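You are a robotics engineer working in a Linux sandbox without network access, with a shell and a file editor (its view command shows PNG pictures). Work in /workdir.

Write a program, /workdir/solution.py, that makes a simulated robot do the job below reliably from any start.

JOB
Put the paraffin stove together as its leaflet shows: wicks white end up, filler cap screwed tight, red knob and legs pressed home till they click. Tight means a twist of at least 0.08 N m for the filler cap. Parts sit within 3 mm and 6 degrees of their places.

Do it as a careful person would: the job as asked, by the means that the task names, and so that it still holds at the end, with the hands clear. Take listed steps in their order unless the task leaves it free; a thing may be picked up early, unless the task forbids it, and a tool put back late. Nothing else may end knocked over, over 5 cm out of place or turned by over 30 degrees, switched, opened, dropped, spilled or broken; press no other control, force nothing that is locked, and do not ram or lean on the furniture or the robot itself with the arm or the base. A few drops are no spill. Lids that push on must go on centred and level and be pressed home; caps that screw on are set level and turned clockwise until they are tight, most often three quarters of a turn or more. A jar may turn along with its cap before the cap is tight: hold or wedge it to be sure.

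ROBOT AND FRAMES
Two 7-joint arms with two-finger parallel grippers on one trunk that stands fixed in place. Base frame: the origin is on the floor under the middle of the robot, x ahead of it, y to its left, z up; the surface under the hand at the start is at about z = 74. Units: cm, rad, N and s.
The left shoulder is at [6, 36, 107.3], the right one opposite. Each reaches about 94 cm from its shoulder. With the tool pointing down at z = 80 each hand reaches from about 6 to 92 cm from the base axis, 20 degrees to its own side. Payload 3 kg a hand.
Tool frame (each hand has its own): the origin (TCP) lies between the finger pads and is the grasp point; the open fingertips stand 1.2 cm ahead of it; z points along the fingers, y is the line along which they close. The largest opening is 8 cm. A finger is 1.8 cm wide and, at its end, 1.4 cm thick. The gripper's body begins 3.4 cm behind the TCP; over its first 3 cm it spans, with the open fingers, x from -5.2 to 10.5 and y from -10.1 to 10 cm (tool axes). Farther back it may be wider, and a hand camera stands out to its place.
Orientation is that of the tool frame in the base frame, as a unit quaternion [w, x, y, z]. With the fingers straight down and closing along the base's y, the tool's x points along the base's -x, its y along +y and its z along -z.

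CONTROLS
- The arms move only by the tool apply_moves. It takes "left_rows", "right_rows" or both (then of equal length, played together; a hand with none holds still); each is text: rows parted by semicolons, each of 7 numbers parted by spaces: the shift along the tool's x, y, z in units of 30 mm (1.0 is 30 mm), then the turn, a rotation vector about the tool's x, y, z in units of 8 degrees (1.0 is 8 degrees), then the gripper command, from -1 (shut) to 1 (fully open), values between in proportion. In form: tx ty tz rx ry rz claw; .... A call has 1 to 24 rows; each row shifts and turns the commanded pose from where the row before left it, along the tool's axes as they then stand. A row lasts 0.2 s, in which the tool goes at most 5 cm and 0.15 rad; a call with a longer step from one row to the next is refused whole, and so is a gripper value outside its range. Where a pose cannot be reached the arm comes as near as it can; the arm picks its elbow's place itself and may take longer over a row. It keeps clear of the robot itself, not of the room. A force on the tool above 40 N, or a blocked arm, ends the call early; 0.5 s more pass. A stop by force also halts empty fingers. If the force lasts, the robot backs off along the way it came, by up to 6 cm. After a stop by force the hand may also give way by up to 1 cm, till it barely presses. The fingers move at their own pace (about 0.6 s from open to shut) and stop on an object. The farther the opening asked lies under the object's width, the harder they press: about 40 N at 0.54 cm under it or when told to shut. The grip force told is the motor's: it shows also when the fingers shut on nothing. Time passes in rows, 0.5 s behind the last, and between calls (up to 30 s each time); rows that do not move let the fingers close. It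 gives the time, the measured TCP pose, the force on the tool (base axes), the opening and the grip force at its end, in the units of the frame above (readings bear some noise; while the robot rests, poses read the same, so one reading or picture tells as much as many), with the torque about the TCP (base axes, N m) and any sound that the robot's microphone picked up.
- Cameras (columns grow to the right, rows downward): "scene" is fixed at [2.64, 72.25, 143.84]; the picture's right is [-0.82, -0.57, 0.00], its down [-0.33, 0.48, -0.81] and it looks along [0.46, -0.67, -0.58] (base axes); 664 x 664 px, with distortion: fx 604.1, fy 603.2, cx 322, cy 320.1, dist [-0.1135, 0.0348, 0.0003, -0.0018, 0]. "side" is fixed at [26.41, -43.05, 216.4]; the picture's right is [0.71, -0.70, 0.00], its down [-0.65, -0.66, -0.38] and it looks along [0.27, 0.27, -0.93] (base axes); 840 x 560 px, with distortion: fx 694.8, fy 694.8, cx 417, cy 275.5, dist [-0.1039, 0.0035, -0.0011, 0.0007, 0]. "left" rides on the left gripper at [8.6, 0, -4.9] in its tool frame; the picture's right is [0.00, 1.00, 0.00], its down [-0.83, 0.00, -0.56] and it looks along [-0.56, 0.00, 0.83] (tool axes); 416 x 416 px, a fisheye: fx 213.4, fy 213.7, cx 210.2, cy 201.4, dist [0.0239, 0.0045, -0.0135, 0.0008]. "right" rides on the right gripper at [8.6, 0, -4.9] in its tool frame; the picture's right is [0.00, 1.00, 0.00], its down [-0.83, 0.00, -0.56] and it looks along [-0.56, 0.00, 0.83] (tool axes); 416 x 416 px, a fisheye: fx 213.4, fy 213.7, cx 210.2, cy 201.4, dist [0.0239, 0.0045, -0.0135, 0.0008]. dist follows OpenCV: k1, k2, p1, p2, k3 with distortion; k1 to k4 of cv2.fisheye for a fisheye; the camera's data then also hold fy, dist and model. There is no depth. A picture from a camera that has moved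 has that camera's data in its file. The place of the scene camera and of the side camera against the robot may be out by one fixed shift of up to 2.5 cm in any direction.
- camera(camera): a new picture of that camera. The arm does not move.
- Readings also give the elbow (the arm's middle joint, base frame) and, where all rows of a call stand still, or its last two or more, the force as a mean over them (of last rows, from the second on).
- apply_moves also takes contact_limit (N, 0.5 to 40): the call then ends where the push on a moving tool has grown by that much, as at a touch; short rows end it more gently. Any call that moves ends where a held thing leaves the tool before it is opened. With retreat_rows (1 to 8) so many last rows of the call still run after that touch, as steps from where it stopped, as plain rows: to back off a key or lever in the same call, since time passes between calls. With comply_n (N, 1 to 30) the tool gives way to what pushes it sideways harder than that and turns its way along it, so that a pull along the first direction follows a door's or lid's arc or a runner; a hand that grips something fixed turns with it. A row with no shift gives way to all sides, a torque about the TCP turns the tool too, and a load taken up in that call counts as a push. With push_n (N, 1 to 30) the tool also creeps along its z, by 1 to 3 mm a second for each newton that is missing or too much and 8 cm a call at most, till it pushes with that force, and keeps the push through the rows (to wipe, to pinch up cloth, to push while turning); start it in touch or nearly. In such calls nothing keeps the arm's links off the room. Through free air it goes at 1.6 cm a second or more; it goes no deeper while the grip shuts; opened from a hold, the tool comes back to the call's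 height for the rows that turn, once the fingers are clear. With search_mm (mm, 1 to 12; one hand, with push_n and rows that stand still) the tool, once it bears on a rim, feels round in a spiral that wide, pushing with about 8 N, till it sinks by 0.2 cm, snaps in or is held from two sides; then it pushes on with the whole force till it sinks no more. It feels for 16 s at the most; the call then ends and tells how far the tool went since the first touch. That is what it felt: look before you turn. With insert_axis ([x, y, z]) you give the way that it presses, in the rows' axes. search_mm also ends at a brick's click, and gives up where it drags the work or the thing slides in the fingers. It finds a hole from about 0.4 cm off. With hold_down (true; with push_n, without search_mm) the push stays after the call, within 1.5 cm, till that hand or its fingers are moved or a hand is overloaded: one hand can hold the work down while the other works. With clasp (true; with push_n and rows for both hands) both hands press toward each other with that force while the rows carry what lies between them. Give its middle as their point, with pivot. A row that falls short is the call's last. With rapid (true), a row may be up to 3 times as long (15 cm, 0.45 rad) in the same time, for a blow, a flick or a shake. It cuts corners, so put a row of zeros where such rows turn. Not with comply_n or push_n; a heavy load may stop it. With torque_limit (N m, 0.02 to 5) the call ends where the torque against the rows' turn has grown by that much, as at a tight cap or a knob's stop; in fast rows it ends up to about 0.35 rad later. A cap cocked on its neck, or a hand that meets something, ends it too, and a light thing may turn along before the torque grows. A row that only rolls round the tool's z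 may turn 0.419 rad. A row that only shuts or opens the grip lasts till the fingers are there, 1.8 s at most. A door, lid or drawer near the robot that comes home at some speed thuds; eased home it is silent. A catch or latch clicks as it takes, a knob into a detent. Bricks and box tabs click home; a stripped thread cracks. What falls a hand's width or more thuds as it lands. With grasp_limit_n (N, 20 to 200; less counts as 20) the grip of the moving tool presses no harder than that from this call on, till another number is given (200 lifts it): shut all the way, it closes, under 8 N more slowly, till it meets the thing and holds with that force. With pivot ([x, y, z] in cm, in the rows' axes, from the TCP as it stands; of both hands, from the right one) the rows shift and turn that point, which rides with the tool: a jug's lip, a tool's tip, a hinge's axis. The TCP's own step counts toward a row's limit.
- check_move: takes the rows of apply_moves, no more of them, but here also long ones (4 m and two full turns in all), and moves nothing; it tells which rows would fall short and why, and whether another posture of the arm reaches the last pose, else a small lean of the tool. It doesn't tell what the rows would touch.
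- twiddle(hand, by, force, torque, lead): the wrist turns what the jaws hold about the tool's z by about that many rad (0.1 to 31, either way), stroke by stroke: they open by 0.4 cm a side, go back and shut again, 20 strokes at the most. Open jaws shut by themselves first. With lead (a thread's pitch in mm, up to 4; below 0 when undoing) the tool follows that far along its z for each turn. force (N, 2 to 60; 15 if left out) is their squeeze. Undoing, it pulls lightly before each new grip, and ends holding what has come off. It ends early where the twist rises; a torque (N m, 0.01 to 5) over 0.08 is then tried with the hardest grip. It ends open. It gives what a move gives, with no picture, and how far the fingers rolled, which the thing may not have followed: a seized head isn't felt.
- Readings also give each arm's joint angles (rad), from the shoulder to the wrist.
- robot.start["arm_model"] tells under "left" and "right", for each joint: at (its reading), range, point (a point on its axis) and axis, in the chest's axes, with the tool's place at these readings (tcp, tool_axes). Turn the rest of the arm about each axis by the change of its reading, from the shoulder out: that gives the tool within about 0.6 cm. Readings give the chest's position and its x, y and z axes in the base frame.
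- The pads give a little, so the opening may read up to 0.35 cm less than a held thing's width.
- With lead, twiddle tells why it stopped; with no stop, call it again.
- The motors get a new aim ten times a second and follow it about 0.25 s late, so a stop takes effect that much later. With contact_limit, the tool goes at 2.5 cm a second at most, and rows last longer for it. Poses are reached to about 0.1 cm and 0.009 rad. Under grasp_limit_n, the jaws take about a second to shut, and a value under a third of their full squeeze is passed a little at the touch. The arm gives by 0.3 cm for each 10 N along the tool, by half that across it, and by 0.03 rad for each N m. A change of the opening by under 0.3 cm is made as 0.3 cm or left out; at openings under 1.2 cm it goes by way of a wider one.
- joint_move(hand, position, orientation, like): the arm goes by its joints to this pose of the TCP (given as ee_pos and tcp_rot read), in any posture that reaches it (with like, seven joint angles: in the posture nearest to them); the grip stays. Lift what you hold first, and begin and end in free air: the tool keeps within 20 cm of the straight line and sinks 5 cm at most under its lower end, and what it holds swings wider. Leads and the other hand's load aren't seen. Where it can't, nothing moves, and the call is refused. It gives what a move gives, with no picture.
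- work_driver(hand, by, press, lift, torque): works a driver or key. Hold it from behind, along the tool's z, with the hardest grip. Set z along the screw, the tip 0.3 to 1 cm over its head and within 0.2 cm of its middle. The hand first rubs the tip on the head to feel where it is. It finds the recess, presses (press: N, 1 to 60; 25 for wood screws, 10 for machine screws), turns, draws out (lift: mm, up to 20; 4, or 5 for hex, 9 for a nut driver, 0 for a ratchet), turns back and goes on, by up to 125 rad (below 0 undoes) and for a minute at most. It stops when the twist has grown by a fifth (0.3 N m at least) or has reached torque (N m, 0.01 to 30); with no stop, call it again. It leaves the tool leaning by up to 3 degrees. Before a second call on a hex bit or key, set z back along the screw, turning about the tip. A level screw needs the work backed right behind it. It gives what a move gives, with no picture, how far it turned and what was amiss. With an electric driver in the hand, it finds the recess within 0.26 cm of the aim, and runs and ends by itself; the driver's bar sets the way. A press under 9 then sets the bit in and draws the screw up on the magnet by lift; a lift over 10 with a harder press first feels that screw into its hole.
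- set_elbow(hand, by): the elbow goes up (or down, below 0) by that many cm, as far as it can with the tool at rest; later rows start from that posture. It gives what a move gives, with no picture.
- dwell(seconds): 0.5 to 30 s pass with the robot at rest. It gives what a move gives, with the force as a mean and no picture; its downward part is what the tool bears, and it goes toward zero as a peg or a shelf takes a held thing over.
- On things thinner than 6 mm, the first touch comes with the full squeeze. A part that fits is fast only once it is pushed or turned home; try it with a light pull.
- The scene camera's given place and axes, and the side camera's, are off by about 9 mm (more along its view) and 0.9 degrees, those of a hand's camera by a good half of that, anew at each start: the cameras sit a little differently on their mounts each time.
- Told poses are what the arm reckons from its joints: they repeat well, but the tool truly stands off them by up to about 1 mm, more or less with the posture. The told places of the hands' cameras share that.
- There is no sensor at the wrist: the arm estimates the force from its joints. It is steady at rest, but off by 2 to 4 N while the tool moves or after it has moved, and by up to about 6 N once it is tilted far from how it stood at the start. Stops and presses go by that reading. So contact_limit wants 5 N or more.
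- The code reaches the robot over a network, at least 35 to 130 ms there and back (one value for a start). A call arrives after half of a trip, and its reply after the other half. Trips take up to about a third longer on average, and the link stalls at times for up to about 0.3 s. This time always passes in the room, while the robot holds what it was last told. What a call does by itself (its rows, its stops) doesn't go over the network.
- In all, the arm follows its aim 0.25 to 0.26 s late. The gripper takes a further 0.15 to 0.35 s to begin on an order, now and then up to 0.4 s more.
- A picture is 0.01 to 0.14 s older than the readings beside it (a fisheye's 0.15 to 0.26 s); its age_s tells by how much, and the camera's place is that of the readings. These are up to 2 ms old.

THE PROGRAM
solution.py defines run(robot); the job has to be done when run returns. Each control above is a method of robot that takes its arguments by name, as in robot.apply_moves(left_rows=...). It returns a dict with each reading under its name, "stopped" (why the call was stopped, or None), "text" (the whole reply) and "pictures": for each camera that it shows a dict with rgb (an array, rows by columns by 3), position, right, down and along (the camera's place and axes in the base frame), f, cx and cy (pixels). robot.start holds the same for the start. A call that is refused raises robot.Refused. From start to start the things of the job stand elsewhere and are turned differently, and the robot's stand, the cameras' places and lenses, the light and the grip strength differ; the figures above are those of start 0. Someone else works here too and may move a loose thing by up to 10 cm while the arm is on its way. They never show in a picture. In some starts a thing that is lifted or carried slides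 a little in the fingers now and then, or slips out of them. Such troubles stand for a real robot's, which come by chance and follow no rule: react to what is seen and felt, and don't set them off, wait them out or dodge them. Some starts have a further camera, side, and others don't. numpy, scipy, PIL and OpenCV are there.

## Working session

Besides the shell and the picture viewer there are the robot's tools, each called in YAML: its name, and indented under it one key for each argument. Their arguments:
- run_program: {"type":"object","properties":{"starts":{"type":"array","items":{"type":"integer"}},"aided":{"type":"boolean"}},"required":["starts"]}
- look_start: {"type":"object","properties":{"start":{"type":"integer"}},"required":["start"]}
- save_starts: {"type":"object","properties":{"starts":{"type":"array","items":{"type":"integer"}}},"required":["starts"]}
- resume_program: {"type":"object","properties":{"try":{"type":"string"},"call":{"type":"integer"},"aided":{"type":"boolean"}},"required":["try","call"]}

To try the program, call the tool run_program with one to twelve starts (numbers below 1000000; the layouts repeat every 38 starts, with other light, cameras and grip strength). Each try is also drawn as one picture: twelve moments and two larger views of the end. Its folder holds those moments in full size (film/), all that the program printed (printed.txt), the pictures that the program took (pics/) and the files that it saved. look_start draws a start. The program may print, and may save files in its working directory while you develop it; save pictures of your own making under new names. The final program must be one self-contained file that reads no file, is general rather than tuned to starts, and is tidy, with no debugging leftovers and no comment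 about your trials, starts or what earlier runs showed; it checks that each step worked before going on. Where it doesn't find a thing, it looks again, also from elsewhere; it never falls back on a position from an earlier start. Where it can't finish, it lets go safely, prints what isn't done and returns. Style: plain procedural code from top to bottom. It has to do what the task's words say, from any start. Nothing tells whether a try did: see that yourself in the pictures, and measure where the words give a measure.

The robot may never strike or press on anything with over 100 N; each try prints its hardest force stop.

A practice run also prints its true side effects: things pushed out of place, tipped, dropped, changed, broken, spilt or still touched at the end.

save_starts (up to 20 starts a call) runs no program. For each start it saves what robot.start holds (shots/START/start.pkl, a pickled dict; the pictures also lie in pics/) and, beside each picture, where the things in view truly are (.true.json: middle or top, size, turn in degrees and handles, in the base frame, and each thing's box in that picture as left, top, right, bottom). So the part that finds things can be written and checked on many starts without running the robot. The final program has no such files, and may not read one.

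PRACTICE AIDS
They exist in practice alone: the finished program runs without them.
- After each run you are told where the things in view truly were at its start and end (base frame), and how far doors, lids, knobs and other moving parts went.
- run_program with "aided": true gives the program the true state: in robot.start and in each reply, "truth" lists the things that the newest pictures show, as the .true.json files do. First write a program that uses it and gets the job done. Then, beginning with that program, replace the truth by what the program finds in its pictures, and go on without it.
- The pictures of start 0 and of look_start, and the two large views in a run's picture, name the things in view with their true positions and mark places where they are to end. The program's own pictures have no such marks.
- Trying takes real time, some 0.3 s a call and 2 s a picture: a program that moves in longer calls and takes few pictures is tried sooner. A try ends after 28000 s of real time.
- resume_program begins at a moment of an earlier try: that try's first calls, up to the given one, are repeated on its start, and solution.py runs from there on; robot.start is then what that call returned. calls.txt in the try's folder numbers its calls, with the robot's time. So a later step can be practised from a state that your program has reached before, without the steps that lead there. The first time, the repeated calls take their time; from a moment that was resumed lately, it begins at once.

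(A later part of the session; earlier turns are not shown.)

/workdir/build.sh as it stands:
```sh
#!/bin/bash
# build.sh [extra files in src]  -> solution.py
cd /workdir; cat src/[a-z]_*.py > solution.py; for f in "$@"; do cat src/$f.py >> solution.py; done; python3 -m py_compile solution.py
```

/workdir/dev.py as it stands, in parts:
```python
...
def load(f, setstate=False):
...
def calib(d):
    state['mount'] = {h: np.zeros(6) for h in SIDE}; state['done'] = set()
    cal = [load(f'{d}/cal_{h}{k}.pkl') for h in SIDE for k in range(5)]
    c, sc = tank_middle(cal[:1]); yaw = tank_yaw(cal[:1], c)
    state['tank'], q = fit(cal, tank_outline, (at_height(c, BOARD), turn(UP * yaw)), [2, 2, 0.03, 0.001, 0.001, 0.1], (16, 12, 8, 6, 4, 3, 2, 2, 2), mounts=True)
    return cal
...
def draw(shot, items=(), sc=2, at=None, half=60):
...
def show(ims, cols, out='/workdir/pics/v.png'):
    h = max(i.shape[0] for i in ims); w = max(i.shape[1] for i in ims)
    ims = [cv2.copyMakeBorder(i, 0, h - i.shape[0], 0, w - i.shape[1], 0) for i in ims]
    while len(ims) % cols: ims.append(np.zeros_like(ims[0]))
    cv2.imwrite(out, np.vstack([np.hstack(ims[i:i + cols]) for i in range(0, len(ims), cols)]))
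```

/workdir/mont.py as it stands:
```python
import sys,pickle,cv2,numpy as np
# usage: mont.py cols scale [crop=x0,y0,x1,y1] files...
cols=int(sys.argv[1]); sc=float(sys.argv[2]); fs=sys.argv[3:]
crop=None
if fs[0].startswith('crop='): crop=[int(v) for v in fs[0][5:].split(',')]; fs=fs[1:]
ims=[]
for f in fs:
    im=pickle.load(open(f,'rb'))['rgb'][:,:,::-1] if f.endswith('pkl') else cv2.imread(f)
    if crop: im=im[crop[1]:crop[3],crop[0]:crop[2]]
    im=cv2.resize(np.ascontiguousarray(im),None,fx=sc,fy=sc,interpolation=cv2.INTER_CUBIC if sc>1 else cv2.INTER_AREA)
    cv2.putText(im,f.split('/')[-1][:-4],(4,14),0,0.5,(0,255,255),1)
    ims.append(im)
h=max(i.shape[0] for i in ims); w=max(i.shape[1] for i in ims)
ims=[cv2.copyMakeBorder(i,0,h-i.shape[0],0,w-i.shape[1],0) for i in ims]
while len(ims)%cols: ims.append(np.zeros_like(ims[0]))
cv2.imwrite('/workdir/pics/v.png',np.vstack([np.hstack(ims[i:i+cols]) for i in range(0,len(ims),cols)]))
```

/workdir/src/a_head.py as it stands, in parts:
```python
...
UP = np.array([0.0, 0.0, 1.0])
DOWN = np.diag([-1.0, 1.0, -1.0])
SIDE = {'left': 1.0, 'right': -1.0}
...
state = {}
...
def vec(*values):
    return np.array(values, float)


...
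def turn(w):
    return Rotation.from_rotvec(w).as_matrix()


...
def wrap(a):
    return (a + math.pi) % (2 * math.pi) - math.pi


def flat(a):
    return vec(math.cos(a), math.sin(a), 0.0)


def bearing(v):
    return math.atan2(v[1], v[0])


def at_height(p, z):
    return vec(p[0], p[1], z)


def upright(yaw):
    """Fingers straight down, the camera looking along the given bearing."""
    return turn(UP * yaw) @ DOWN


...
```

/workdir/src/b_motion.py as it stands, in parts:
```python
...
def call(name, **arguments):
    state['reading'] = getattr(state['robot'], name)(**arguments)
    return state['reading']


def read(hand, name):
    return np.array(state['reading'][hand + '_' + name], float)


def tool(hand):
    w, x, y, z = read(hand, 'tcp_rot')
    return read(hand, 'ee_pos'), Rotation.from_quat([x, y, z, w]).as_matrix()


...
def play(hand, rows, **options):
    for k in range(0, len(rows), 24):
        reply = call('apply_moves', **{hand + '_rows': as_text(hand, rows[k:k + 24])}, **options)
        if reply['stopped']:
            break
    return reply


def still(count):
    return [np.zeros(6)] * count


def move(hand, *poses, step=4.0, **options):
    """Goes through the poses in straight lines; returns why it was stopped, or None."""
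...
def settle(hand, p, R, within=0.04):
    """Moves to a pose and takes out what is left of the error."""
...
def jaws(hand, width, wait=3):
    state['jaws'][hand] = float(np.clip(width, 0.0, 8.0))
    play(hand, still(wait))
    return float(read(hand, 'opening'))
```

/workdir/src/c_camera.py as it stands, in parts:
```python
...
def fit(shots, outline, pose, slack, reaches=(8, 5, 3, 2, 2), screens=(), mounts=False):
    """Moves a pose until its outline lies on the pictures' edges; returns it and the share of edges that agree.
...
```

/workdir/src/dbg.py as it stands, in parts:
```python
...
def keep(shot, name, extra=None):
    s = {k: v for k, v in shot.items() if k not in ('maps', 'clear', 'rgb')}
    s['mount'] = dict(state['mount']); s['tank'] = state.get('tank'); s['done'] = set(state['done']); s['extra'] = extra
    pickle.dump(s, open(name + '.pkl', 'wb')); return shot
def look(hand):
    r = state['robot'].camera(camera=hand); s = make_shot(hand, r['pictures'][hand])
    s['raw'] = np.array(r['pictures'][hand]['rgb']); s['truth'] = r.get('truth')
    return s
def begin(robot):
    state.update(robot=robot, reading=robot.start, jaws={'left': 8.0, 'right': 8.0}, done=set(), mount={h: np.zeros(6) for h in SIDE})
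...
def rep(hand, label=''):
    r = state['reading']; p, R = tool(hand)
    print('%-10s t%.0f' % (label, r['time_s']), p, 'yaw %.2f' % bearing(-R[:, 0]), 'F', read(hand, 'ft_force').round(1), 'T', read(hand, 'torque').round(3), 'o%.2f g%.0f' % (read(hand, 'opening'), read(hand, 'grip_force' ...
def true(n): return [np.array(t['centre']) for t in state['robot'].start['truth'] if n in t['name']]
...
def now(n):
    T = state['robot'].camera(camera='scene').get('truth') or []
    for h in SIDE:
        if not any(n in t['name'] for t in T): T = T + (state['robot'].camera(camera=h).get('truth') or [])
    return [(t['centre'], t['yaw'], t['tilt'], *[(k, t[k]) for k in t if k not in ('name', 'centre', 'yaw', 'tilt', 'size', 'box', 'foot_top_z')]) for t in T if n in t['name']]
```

View /workdir/pics/v.png

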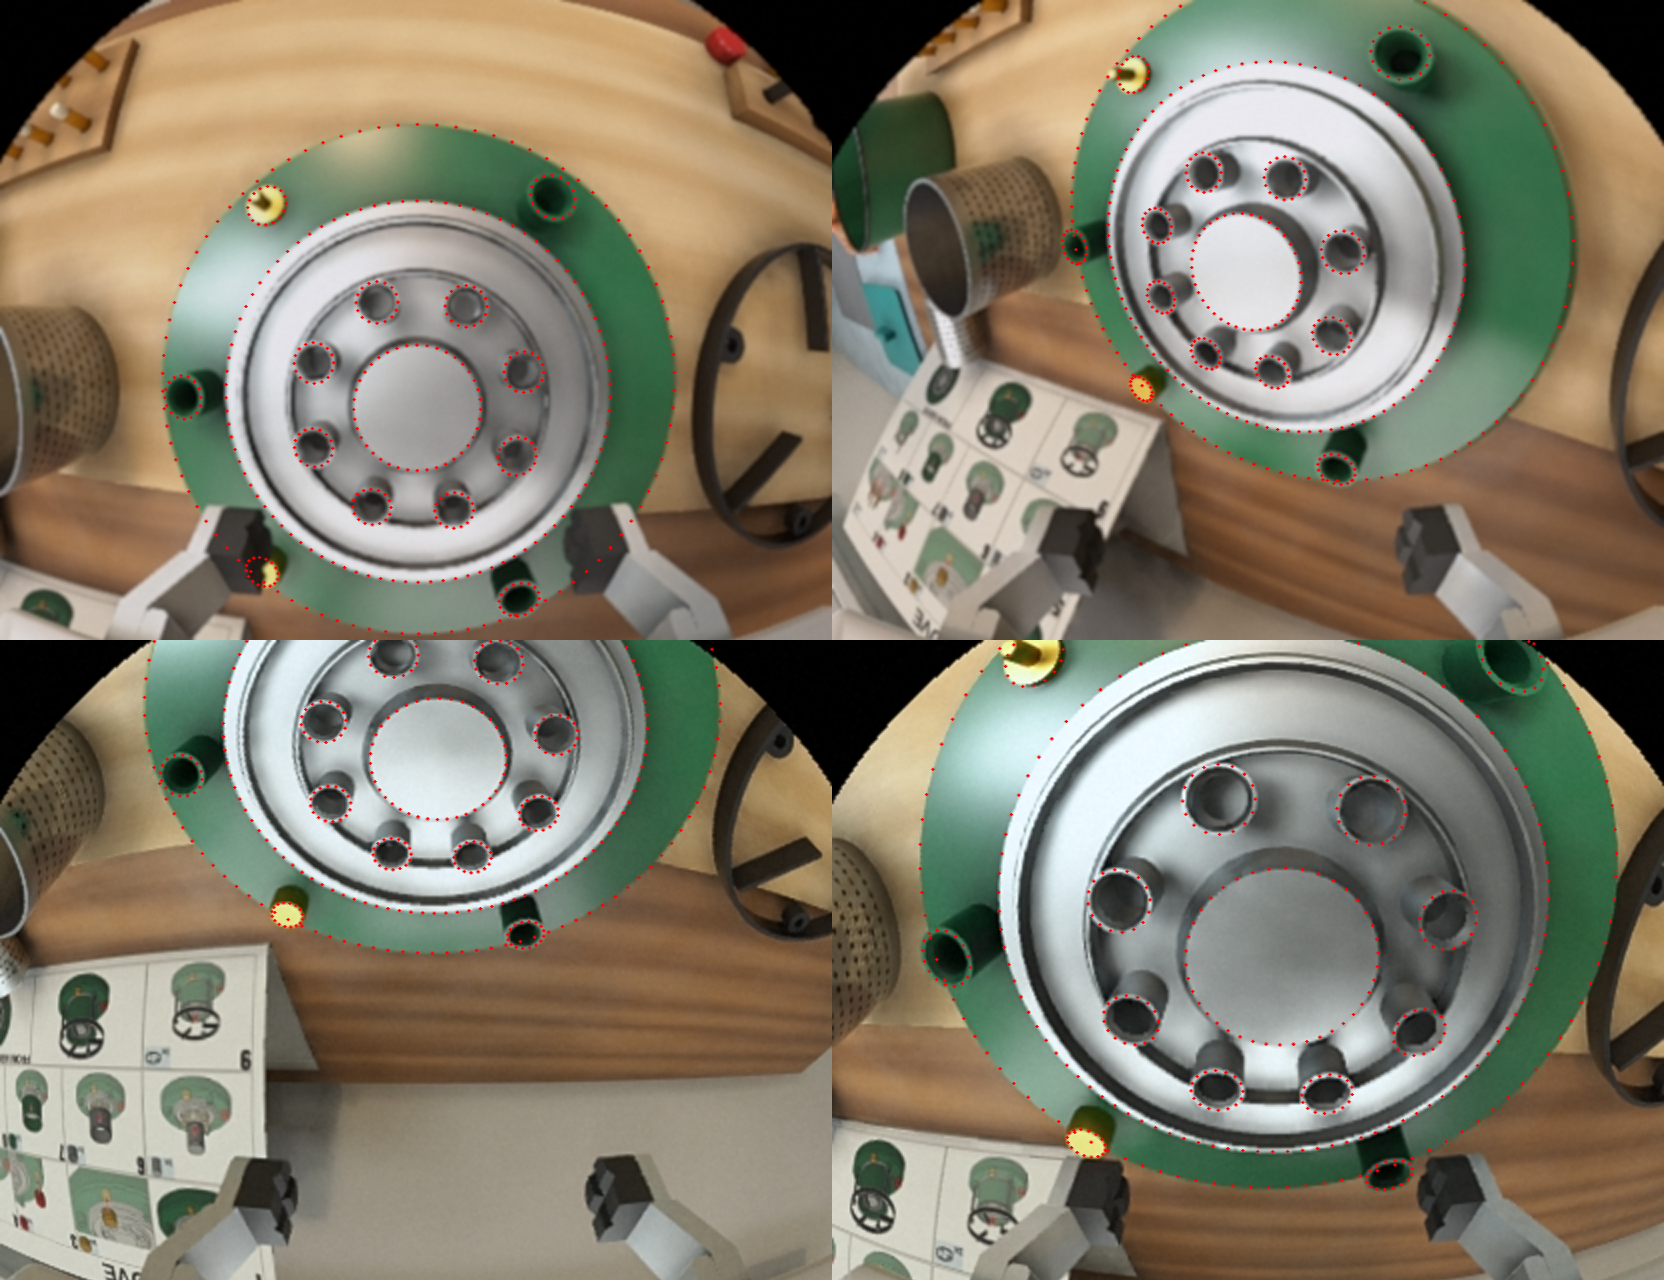

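```bash
cd /workdir
sed -i "s/\['rgb'\]\[:,:,::-1\]/['raw'][:,:,::-1]/" mont.py
cat > src/e8.py <<'EOF'
def run(robot):
    begin(robot)
    h = 'right'
    def test(name, mid, off, z, yaw, gap=3.5):
        R = upright(yaw); p = at_height(mid, z) + R[:, 1] * off; jaws(h, gap, 1)
        move(h, (at_height(p, 98), R), (p + UP * 4, R)); move(h, (p, R), step=1.0)
        jaws(h, 0); play(h, still(3)); rep(h, name); print(now(name)); keep(look(h), name + '%d' % z)
        for dz in (0.5, 1, 2, 4, 8):
            move(h, (p + UP * dz, R), step=0.3); play(h, still(2)); print(dz, read(h, 'ft_force').round(1), read(h, 'opening'), read(h, 'grip_force'), now(name))
        keep(look(h), name + 'up%d' % z)
        move(h, (p + UP * 0.3, R), step=0.5, contact_limit=8); jaws(h, gap); move(h, (at_height(p, 98), R))
    test('outer', true('outer')[0], -5.15, 81.9, 0)
    test('shield', true('shield')[0], 7.32, 83.7, 0)
EOF
./build.sh dbg e8
```

```text
(no output)
```

run_program:
  starts: [28]
  aided: true

```text
start 28: the program ran to its end; ended at 64 s after 52 calls; force stops 0; side effects: none; picture: runs/014_start28/film.png
truly, at the start (base frame, cm): stove tank middle [60.2, 1.9, 79.1], turned -91.0 degrees; wick middle [51.0, -15.5, 77.5], turned -91.0 degrees; wick middle [51.0, -19.5, 77.5], turned -91.0 degrees; wick middle [50.9, -23.5, 77.5], turned -91.0 degrees; wick middle [50.9, -27.5, 77.5], turned -91.0 degrees; wick middle [56.0, -15.5, 77.5], turned -91.0 degrees; wick middle [56.0, -19.5, 77.5], turned -91.0 degrees; wick middle [55.9, -23.5, 77.5], turned -91.0 degrees; heat shield middle [75.5, -37.6, 79.8], turned 165.0 degrees; wick middle [55.9, -27.5, 77.5], turned -91.0 degrees; inner flame sleeve middle [54.5, -36.5, 79.5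], turned -128.0 degrees; outer flame sleeve middle [82.0, -4.0, 79.0], turned 80.0 degrees; pan support middle [72.4, 39.2, 76.6], turned -122.0 degrees; stove leg middle [52.1, 35.5, 81.5], turned -91.0 degrees; stove leg middle [52.0, 30.0, 81.5], turned -91.0 degrees; filler cap middle [54.7, 20.2, 76.1], turned 115.0 degrees
truly, at the end (base frame, cm): stove tank middle [60.2, 1.9, 79.1], turned -91.0 degrees; wick middle [51.0, -15.5, 77.5], turned -91.0 degrees; wick middle [51.0, -19.5, 77.5], turned -91.0 degrees; wick middle [50.9, -23.5, 77.5], turned -91.0 degrees; wick middle [50.9, -27.5, 77.5], turned -91.0 degrees; wick middle [56.0, -15.5, 77.5], turned -91.0 degrees; wick middle [56.0, -19.5, 77.5], turned -91.0 degrees; wick middle [55.9, -23.5, 77.5], turned -91.0 degrees; heat shield middle [75.5, -37.8, 79.8], turned 162.0 degrees; wick middle [55.9, -27.5, 77.5], turned -91.0 degrees; inner flame sleeve middle [54.5, -36.5, 79.5], turned -128.0 degrees; outer flame sleeve middle [81.6, -4.2, 79.1], turned 86.0 degrees; pan support middle [72.4, 39.2, 76.6], turned -122.0 degrees; stove leg middle [52.1, 35.5, 81.5], turned -91.0 degrees; stove leg middle [52.0, 30.0, 81.5], turned -91.0 degrees; filler cap middle [54.7, 20.2, 76.1], turned 115.0 degrees
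outer      t10 [81.97 -9.27 81.92] yaw -0.00 F [ 1.9  0.  -0.5] T [0.01 0.23 0.1 ] o0.29 g32   
[([81.4, -4.1, 79.1], 86.0, 11)]
0.5 [ 1.2 -0.6 -1.2] 0.29 31.9 [([81.4, -4.0, 79.5], 86.0, 11)]
1 [ 1.4  0.4 -3. ] 0.29 32.1 [([81.5, -4.0, 80.0], 86.0, 11)]
2 [ 1.2 -0.4 -0.9] 0.29 31.2 [([81.4, -4.0, 81.1], 86.0, 11)]
4 [ 0.6 -0.1 -1.5] 0.29 31.6 [([81.4, -4.0, 83.1], 87.0, 11)]
8 [ 2.  -0.1 -0.3] 0.29 32.0 [([81.4, -4.0, 87.0], 86.0, 11)]
shield     t41 [ 75.52 -30.25  83.65] yaw -0.01 F [0.9 2.1 1.4] T [ 0.01 -0.03  0.12] o0.30 g32   
[([75.2, -37.3, 80.4], 161.0, 5)]
0.5 [ 1.4  1.2 -1.6] 0.3 31.8 [([75.3, -37.4, 81.0], 162.0, 5)]
1 [ 0.3 -0.7 -2. ] 0.3 32.2 [([75.3, -37.3, 81.5], 162.0, 5)]
2 [-0.5 -0.5 -1.5] 0.3 31.5 [([75.2, -37.3, 82.4], 162.0, 5)]
4 [ 0.6  0.9 -1.2] 0.3 32.1 [([75.3, -37.3, 84.4], 162.0, 5)]
8 [ 1.2 -1.8 -3.7] 0.3 31.9 [([75.2, -37.3, 88.5], 162.0, 5)]
```

```bash
cd /workdir && cat dims.py | head -70; python3 mont.py 4 0.8 runs/013_start28/{inner_held,inner_over,lheld0,lover0,pan}.pkl runs/014_start28/{outerup81,shieldup83}.pkl runs/011_start28/kend.pkl
```

```text
from dev import *
from scipy.optimize import minimize
def dims(name, make, x0, sets, slack):
    x=np.array(x0,float)
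    for it in range(4):
        data=[]
        for mount,shots,pose in sets:
            state['mount']=mount
            pose,q=fit(shots,make(x),pose,slack,(6,4,3,2,2)); data.append((mount,shots,pose,q))
        def cost(y):
            t=0;n=0
            for mount,shots,pose,q in data:
                state['mount']=mount
                pose,_=fit(shots,make(y),pose,slack,(2,))
                for s in shots:
                    P,J,g,w=edges(s,make(y),pose,2,()); t+=(w*np.exp(-g*g/0.8)).sum(); n+=len(g)
            return -t/n
        r=minimize(cost,x,method='Nelder-Mead',options=dict(initial_simplex=np.vstack([x,x+0.08*np.eye(len(x))]),maxfev=25*len(x),xatol=0.005)); x=r.x
        if it==1: break
    print(name,x,round(r.fun,2),[round(d[3],2) for d in data],[d[2][0].round(2).tolist() for d in data][:3])
def S(s,n,p,R=np.eye(3)):
    shots=[load(f'runs/008_start{s}/{n}{k}.pkl',True) for k in range(3)]
    return dict(state['mount']),shots,(at_height(shots[0]['extra'] if p is None else p,BOARD),R)
def T(s,n): return [np.array(t['centre']) for t in truth(s) if t['name']==n]
flatS=[1,1,0.01,0.001,0.001,1e-4]
if __name__=='__main__':
    dims('knob',lambda x:lambda e:[('red',1,*cylinder(e,x[0],0,x[1],36,sides=3))],[1.45,2.0],[S(s,'knob',None) for s in (13,28,16)],flatS)
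    dims('cap',lambda x:lambda e:[('brass',1,*cylinder(e,x[0],0,x[1],36,sides=3))],[1.45,1.8],[S(s,'cap',None) for s in (13,28,23,4)],flatS)
    dims('wick',lambda x:lambda e:[('brass',1,*cylinder(e,x[0],1.6,3.5,12,(False,False),5)),('brass',-1,*cylinder(e,x[1],3.9,x[2],16,(False,True),2))],[.5,.42,4.7],[S(s,'wicks',T(s,'wick')[k]) for s in (13,28,16) for k in (1,5)],flatS)
    dims('leg',lambda x:lambda e:[('light',-1,*cylinder(e,x[0],2.5,x[1],16,(False,False),16)),('light',-1,*cylinder(e,x[2],11.9,x[3],12,(False,True),2)),('light',-1,*only(circle(UP*x[1],x[0],16),abs(circle(UP,1,16)[2]@unit(e*[1,1,0])+0.45)<0.35))],[.6,11.4,.33,12.6],[S(s,'legs',T(s,'stove leg')[k]) for s in (13,28,16) for k in (0,1)],flatS)
    dims('inner',lambda x:lambda e:[('brass',-1,*circle(UP*x[1],x[0],40))],[2.8,8.6],[S(s,'inner',None) for s in (13,28,4)],flatS)
    dims('outer',lambda x:lambda e:[('blue','line',*circle(UP*x[1],x[0],60))],[5.15,8.2],[S(s,'outer',None) for s in (0,13,4)],flatS)
    dims('shield',lambda x:lambda e:[('blue','line',*circle(UP*x[1],x[0],60)),('green',1,*cylinder(e,x[2],0,9,60,(True,False)))],[7.3,9.5,7.4],[S(s,'shield',None) for s in (0,5,8,18)],flatS)

    def pan(x):
        def o(e):
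            c=[('light',-1,*cylinder(e,x[0],0,x[1],90))]
            for z in (0,x[1]):
                P,Tn,N=rim=circle(UP*z,x[2],90); c.append(('light',-1,*only((P,Tn,-N),facing(e,rim)==(z>0))))
            for k in range(3):
                b=9.2*flat(k*2*math.pi/3); c.append(('light',-1,*circle(b+UP*x[3],x[4],12)))
                P,Tn,N=cylinder(e-b,x[5],0,x[3],20,sides=2); c.append(('light',-1,*only((P+b,Tn,N),np.linalg.norm((P+b)[:,:2],axis=1)<9.3)))
                d=flat((k+0.5)*2*math.pi/3); n=np.cross(UP,d)
                for sd in (-1,1):
                    z=x[6] if sd*(e@n)>x[8] else x[7]
                    c.append(('light',-1,np.outer(np.linspace(3.8,8.5,10),d)+sd*x[8]*n+UP*z,np.tile(d,(10,1)),np.tile(sd*n,(10,1))))
            return c
        return o
    def PS(s):
        t=[t for t in truth(s) if t['name']=='pan support'][0]; m,sh,(p,R)=S(s,'pan',None)
        return m,sh,max(((p,turn(UP*math.radians(t['yaw']+a))) for a in (0,30,60,90)),key=lambda ps:fit(sh,pan([10.6,1.6,10.25,1.2,.42,1.1,1.2,2.8,.18]),ps,[1,1,.01,.001,.001,.05],(3,2))[1])
    dims('pan',pan,[10.6,1.6,10.25,1.2,.42,1.1,1.2,2.8,.18],[PS(s) for s in (0,28,5)],[1,1,.01,.001,.001,.05])
```

View /workdir/pics/v.png

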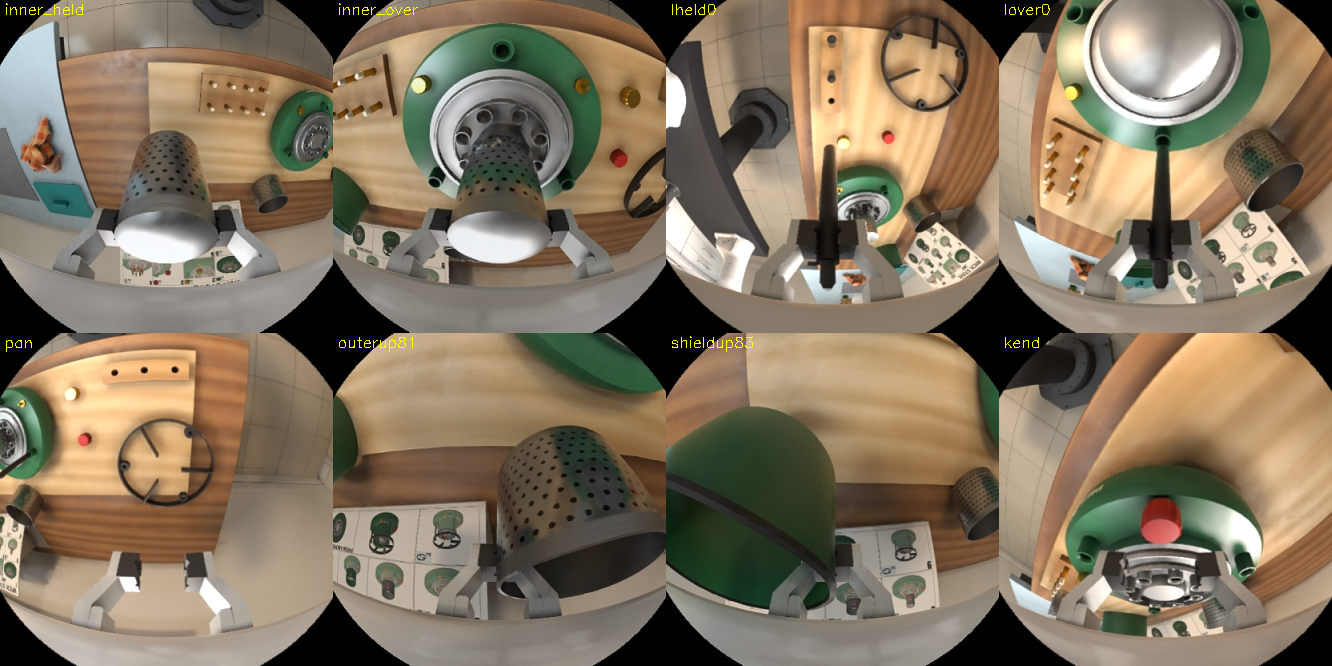

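```bash
cd /workdir && tail -4 runs/013_start28/calls.txt | cut -c1-150; cat >> src/dbg.py <<'EOF'
def fold(h, y, period=math.pi):
    m = -0.3 * SIDE[h]
    return m + wrap((y - m) * 2 * math.pi / period) * period / 2 / math.pi
def resumed(robot, d):
    begin(robot); state['tank'], state['mount'] = pickle.load(open('/workdir/runs/%s/calib.pkl' % d, 'rb'))
    call('dwell', seconds=0.5)
    for h in SIDE: state['jaws'][h] = float(read(h, 'opening'))
EOF
cat > src/e9.py <<'EOF'
def run(robot):
    resumed(robot, '013_start28'); c = vec(60.22, 1.9, 75.2)
    h = 'right'
    def carry(name, mid, off, z, lean, hang, rel, top=106):
        R = upright(0); L = turn([0, lean, 0]); p = mid + L @ (R[:, 1] * off + UP * z); jaws(h, 3.5, 1); Rg = L @ R
        move(h, (at_height(p, top), Rg), (p - Rg[:, 2] * 4, Rg)); move(h, (p, Rg), step=1.0)
        jaws(h, 0); print(now(name), read(h, 'opening'))
        move(h, (p + UP * 2, Rg), step=0.5); move(h, (at_height(p, top) - vec(4, 0, 0), R), step=3); print(now(name))
        t = at_height(c, 81.6 + hang) + R[:, 1] * off
        move(h, (at_height(t, top), R), (t + UP * 2.5, R), step=3); settle(h, t + UP * 2.5, R); print(now(name)); keep(look(h), name + '_over')
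        move(h, (t - UP * 0.6, R), step=0.2, contact_limit=5); rep(h, 'touch'); print(t, now(name))
        play(h, still(3), push_n=4); rep(h, 'push'); print(now(name))
        jaws(h, rel); print(now(name), now('inner'), read(h, 'ft_force'), read(h, 'opening')); p, _ = tool(h); move(h, (p + UP * 3, R), step=0.5); move(h, (at_height(p, top), R)); keep(look(h), name + '_end'); print(now(name), now('inner'), now('tank'))
    carry('outer', vec(81.6, -4.2, 79.1), -5.1, 4.1 - 0.8, 0.2, 8.2 - 0.8, 1.3)
    carry('shield', vec(75.9, -36.9, 79.8), 7.28, 4.75 - 0.9, 0.155, 9.5 - 0.9, 1.3)
    print(now('outer'))
    move(h, (vec(c[0] - 8, c[1] - 38, 108), DOWN))
    h = 'left'; pan = vec(72.4, 39.2, 75.2); a = math.radians(88)
    R = upright(a - math.pi); p = pan + 4.2 * flat(a) + UP * 1.9; jaws(h, 3, 1)
    move(h, (at_height(p, 100), R), (p + UP * 3, R)); move(h, (p, R), step=1); jaws(h, 0); rep(h, 'fin'); print(now('pan'))
    move(h, (p + UP * 2, R), step=0.5); print(now('pan')); move(h, (at_height(p, 102), R), step=3); print(now('pan')); keep(look(h), 'pan_held')
    a += math.radians(31.4); R = upright(a - math.pi); t = at_height(c, 91.65 + 1.9) + 4.2 * flat(a)
    move(h, (at_height(t, 102), R), (t + UP * 3, R), step=3); settle(h, t + UP * 3, R); print(now('pan'), now('leg')); keep(look(h), 'pan_over')
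    move(h, (t - UP * 0.6, R), step=0.2, contact_limit=5); rep(h, 'touch'); print(t, now('pan'))
    play(h, still(3), push_n=4); rep(h, 'push'); print(now('pan'))
    jaws(h, 2); p, _ = tool(h); move(h, (p + UP * 6, R), step=1); keep(look(h), 'pan_end'); print(now('pan'))
EOF
./build.sh dbg e9
```

```text
173 245.2 s camera
174 245.3 s camera
175 248.2 s apply_moves
176 248.3 s camera
```

resume_program:
  try: "013_start28"
  call: 175
  aided: true

```text
start 28: the program ran to its end; ended at 347 s after 87 calls; force stops 0; side effects: none; picture: runs/015_start28/film.png
truly, at the start (base frame, cm): stove tank middle [60.2, 1.9, 79.1], turned -91.0 degrees; wick middle [51.0, -15.5, 77.5], turned -91.0 degrees; wick middle [51.0, -19.5, 77.5], turned -91.0 degrees; wick middle [50.9, -23.5, 77.5], turned -91.0 degrees; wick middle [50.9, -27.5, 77.5], turned -91.0 degrees; wick middle [56.0, -15.5, 77.5], turned -91.0 degrees; wick middle [56.0, -19.5, 77.5], turned -91.0 degrees; wick middle [55.9, -23.5, 77.5], turned -91.0 degrees; heat shield middle [75.5, -37.6, 79.8], turned 165.0 degrees; wick middle [55.9, -27.5, 77.5], turned -91.0 degrees; inner flame sleeve middle [54.5, -36.5, 79.5], turned -128.0 degrees; outer flame sleeve middle [82.0, -4.0, 79.0], turned 80.0 degrees; pan support middle [72.4, 39.2, 76.6], turned -122.0 degrees; stove leg middle [52.1, 35.5, 81.5], turned -91.0 degrees; stove leg middle [52.0, 30.0, 81.5], turned -91.0 degrees; filler cap middle [54.7, 20.2, 76.1], turned 115.0 degrees
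truly, at the end (base frame, cm): stove tank middle [60.2, 1.9, 79.1], turned -91.0 degrees; wick middle [51.0, -15.5, 77.5], turned -91.0 degrees; wick middle [51.0, -19.5, 77.5], turned -91.0 degrees; wick middle [50.9, -23.5, 77.5], turned -91.0 degrees; wick middle [50.9, -27.5, 77.5], turned -91.0 degrees; wick middle [56.0, -15.5, 77.5], turned -91.0 degrees; wick middle [56.0, -19.5, 77.5], turned -91.0 degrees; wick middle [55.9, -23.5, 77.5], turned -91.0 degrees; heat shield middle [60.2, 1.9, 86.3], turned 154.0 degrees; wick middle [55.9, -27.5, 77.5], turned -91.0 degrees; inner flame sleeve middle [60.2, 2.0, 85.9], turned -128.0 degrees; outer flame sleeve middle [81.6, -4.2, 79.1], turned 89.0 degrees; pan support middle [60.2, 1.9, 92.9], turned -91.0 degrees; stove leg middle [64.9, 9.8, 86.7], turned 59.0 degrees; stove leg middle [64.8, -6.1, 86.7], turned -61.0 degrees; filler cap middle [54.7, 20.2, 76.1], turned 115.0 degrees
[([81.6, -4.2, 79.1], 89.0, 12)] 0.0
[([81.6, -4.2, 79.1], 89.0, 12)]
[([81.6, -4.2, 79.1], 89.0, 12)]
touch      t274 [60.17 -3.17 88.53] yaw -0.01 F [ 0.9 -0.2  2.2] T [-0.06  0.13  0.22] o0.00 g25   
[60.22 -3.2  89.  ] [([81.6, -4.2, 79.1], 89.0, 12)]
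push       t275 [60.2  -3.18 88.33] yaw -0.01 F [ 2.1 -0.1  1.8] T [-0.03  0.35  0.39] o0.00 g25   
[([81.6, -4.2, 79.1], 89.0, 12)]
[([81.6, -4.2, 79.1], 89.0, 12)] [([60.3, 2.1, 86.0], -127.0, 2)] [ 1.3 -2.6  4.9] 1.25
[([81.6, -4.2, 79.1], 89.0, 12)] [([60.2, 2.0, 85.9], -128.0, 0)] [([60.2, 1.9, 79.1], -91.0, 0)]
[([76.2, -36.6, 80.3], 155.0, 5)] 0.26
[([72.7, -36.8, 102.7], 155.0, 4)]
[([60.3, 2.1, 89.5], 154.0, 4)]
touch      t305 [60.3   9.21 90.62] yaw 0.00 F [ 0.7  0.3 -0.4] T [-0.06 -0.07  0.07] o0.26 g32 stopped in row 13 (right hand): the force on the tool changed by as much as was asked; the  
[60.22  9.18 90.2 ] [([60.4, 2.1, 87.3], 155.0, 2)]
push       t306 [60.23  9.13 90.37] yaw -0.00 F [ 0.3 -0.2  0.9] T [-0.1   0.29  0.21] o0.26 g32   
[([60.3, 2.0, 87.2], 154.0, 2)]
[([60.2, 1.9, 86.3], 154.0, 0)] [([60.2, 2.0, 85.9], -128.0, 0)] [ 0.6 -1.4  0.6] 1.26
[([60.2, 1.9, 86.3], 154.0, 0)] [([60.2, 2.0, 85.9], -128.0, 0)] [([60.2, 1.9, 79.1], -91.0, 0)]
[([81.6, -4.2, 79.1], 89.0, 12)]
fin        t324 [72.53 43.38 77.08] yaw -1.60 F [0.8 0.3 2.2] T [-0.46  0.26 -0.12] o0.38 g32   
[([72.4, 39.2, 76.6], -122.0, 0)]
[([72.4, 39.2, 78.6], -122.0, 0)]
[([72.3, 39.2, 101.6], -122.0, 1)]
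[([60.3, 1.8, 96.1], -91.0, 0)] [([64.9, 9.8, 86.7], 58.0, 0), ([64.8, -6.1, 86.7], -61.0, 0)]
touch      t341 [58.14  5.6  93.51] yaw -1.06 F [-0.1 -1.6 -1.4] T [0.27 0.15 0.08] o0.38 g32 stopped in row 18 (left hand): the force on the tool changed by as much as was asked; the   
[58.16  5.56 93.55] [([60.3, 1.9, 93.0], -91.0, 0)]
push       t342 [58.14  5.59 93.49] yaw -1.06 F [-0.4 -1.6  2.9] T [0.37 0.32 0.24] o0.38 g32   
[([60.3, 1.9, 93.0], -91.0, 0)]
[([60.2, 1.9, 92.9], -91.0, 0)]
```

```bash
cd /workdir
cat > /tmp/t.py <<'EOF'
exec(open('/workdir/dev.py').read())
for d in ('009','010','012','013'):
    cal=calib(f'runs/{d}_start28')
    p,R=state['tank']; print(d,p,round(math.degrees(bearing(R[:,0])),2),state['mount']['left'],state['mount']['right'])
    for k in range(3):
        state['tank'],q=fit(cal,tank_outline,state['tank'],[2,2,.03,.001,.001,.1],(4,3,2,2,2,2),mounts=True)
    p,R=state['tank']; print('   ',p,round(math.degrees(bearing(R[:,0])),2),state['mount']['left'],state['mount']['right'],q)
for s in cal:
    (p1,R1),q=fit([s],tank_outline,state['tank'],[2,2,.03,.001,.001,.1],(4,3,2,2)); print(s['name'],p1-p,round(q,2))
show([draw(s,[(tank_outline,state['tank'])],1.0) for s in cal[:5]]+[draw(s,[(tank_outline,state['tank'])],1.0) for s in cal[5:8]],4)
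EOF
python3 /tmp/t.py
```

```text
009 [60.185  1.868 75.163] -90.72 [0.375 0.069 0.461 0.001 0.001 0.001] [ 0.167  0.253 -0.299 -0.    -0.004  0.001]
    [60.174  1.871 75.126] -90.71 [0.369 0.051 0.488 0.002 0.001 0.001] [ 0.166  0.234 -0.271  0.    -0.004  0.001] 0.7112869620323181
010 [60.286  1.882 75.157] -90.69 [0.398 0.129 0.514 0.001 0.002 0.001] [ 0.14   0.366 -0.226  0.001 -0.003 -0.001]
    [60.279  1.89  75.113] -90.68 [0.389 0.124 0.553 0.001 0.002 0.001] [ 0.13   0.345 -0.189  0.001 -0.002 -0.001] 0.7377951741218567
012 [60.283  1.847 75.217] -90.66 [0.295 0.161 0.43  0.001 0.004 0.   ] [ 0.095  0.367 -0.292 -0.001 -0.001 -0.001]
    [60.287  1.854 75.24 ] -90.67 [0.288 0.194 0.42  0.001 0.005 0.001] [ 0.084  0.395 -0.305  0.    -0.001 -0.   ] 0.7128434777259827
013 [60.132  1.877 75.16 ] -90.77 [0.368 0.017 0.426 0.001 0.002 0.003] [ 0.215  0.245 -0.289  0.003 -0.006 -0.001]
    [60.126  1.878 75.119] -90.77 [ 0.363 -0.002  0.459  0.001  0.002  0.003] [ 0.212  0.228 -0.257  0.003 -0.006 -0.001] 0.7182655930519104
cal_left0 [-0.002 -0.003 -0.001] 0.92
cal_left1 [-0.01   0.003  0.023] 0.85
cal_left2 [-0.01  -0.008  0.01 ] 0.87
cal_left3 [ 0.     0.016 -0.021] 0.82
cal_left4 [ 0.007  0.006 -0.006] 0.76
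cal_right0 [ 0.009  0.002 -0.023] 0.92
cal_right1 [ 0.092 -0.162 -0.032] 0.82
cal_right2 [0.014 0.006 0.01 ] 0.85
cal_right3 [0.138 0.151 0.013] 0.81
cal_right4 [-0.006 -0.003  0.001] 0.76
```

View /workdir/pics/v.png

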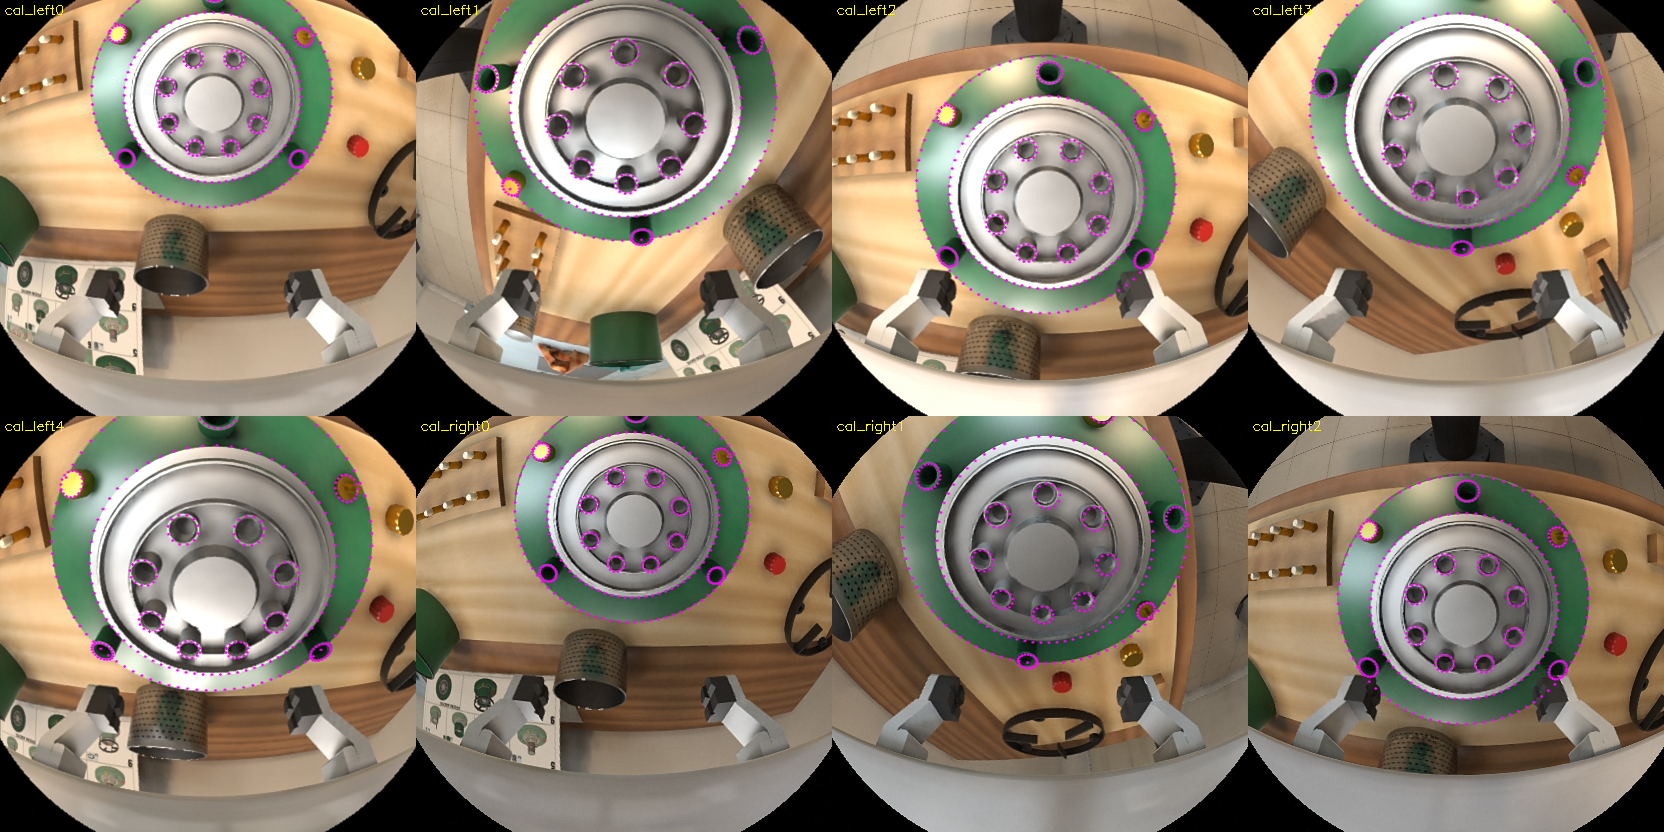

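```bash
cd /workdir
python3 mont.py 6 0.72 runs/008_start{0,14,23}/sv_{left,right}{0,1,2}.pkl
```

```text
(no output)
```

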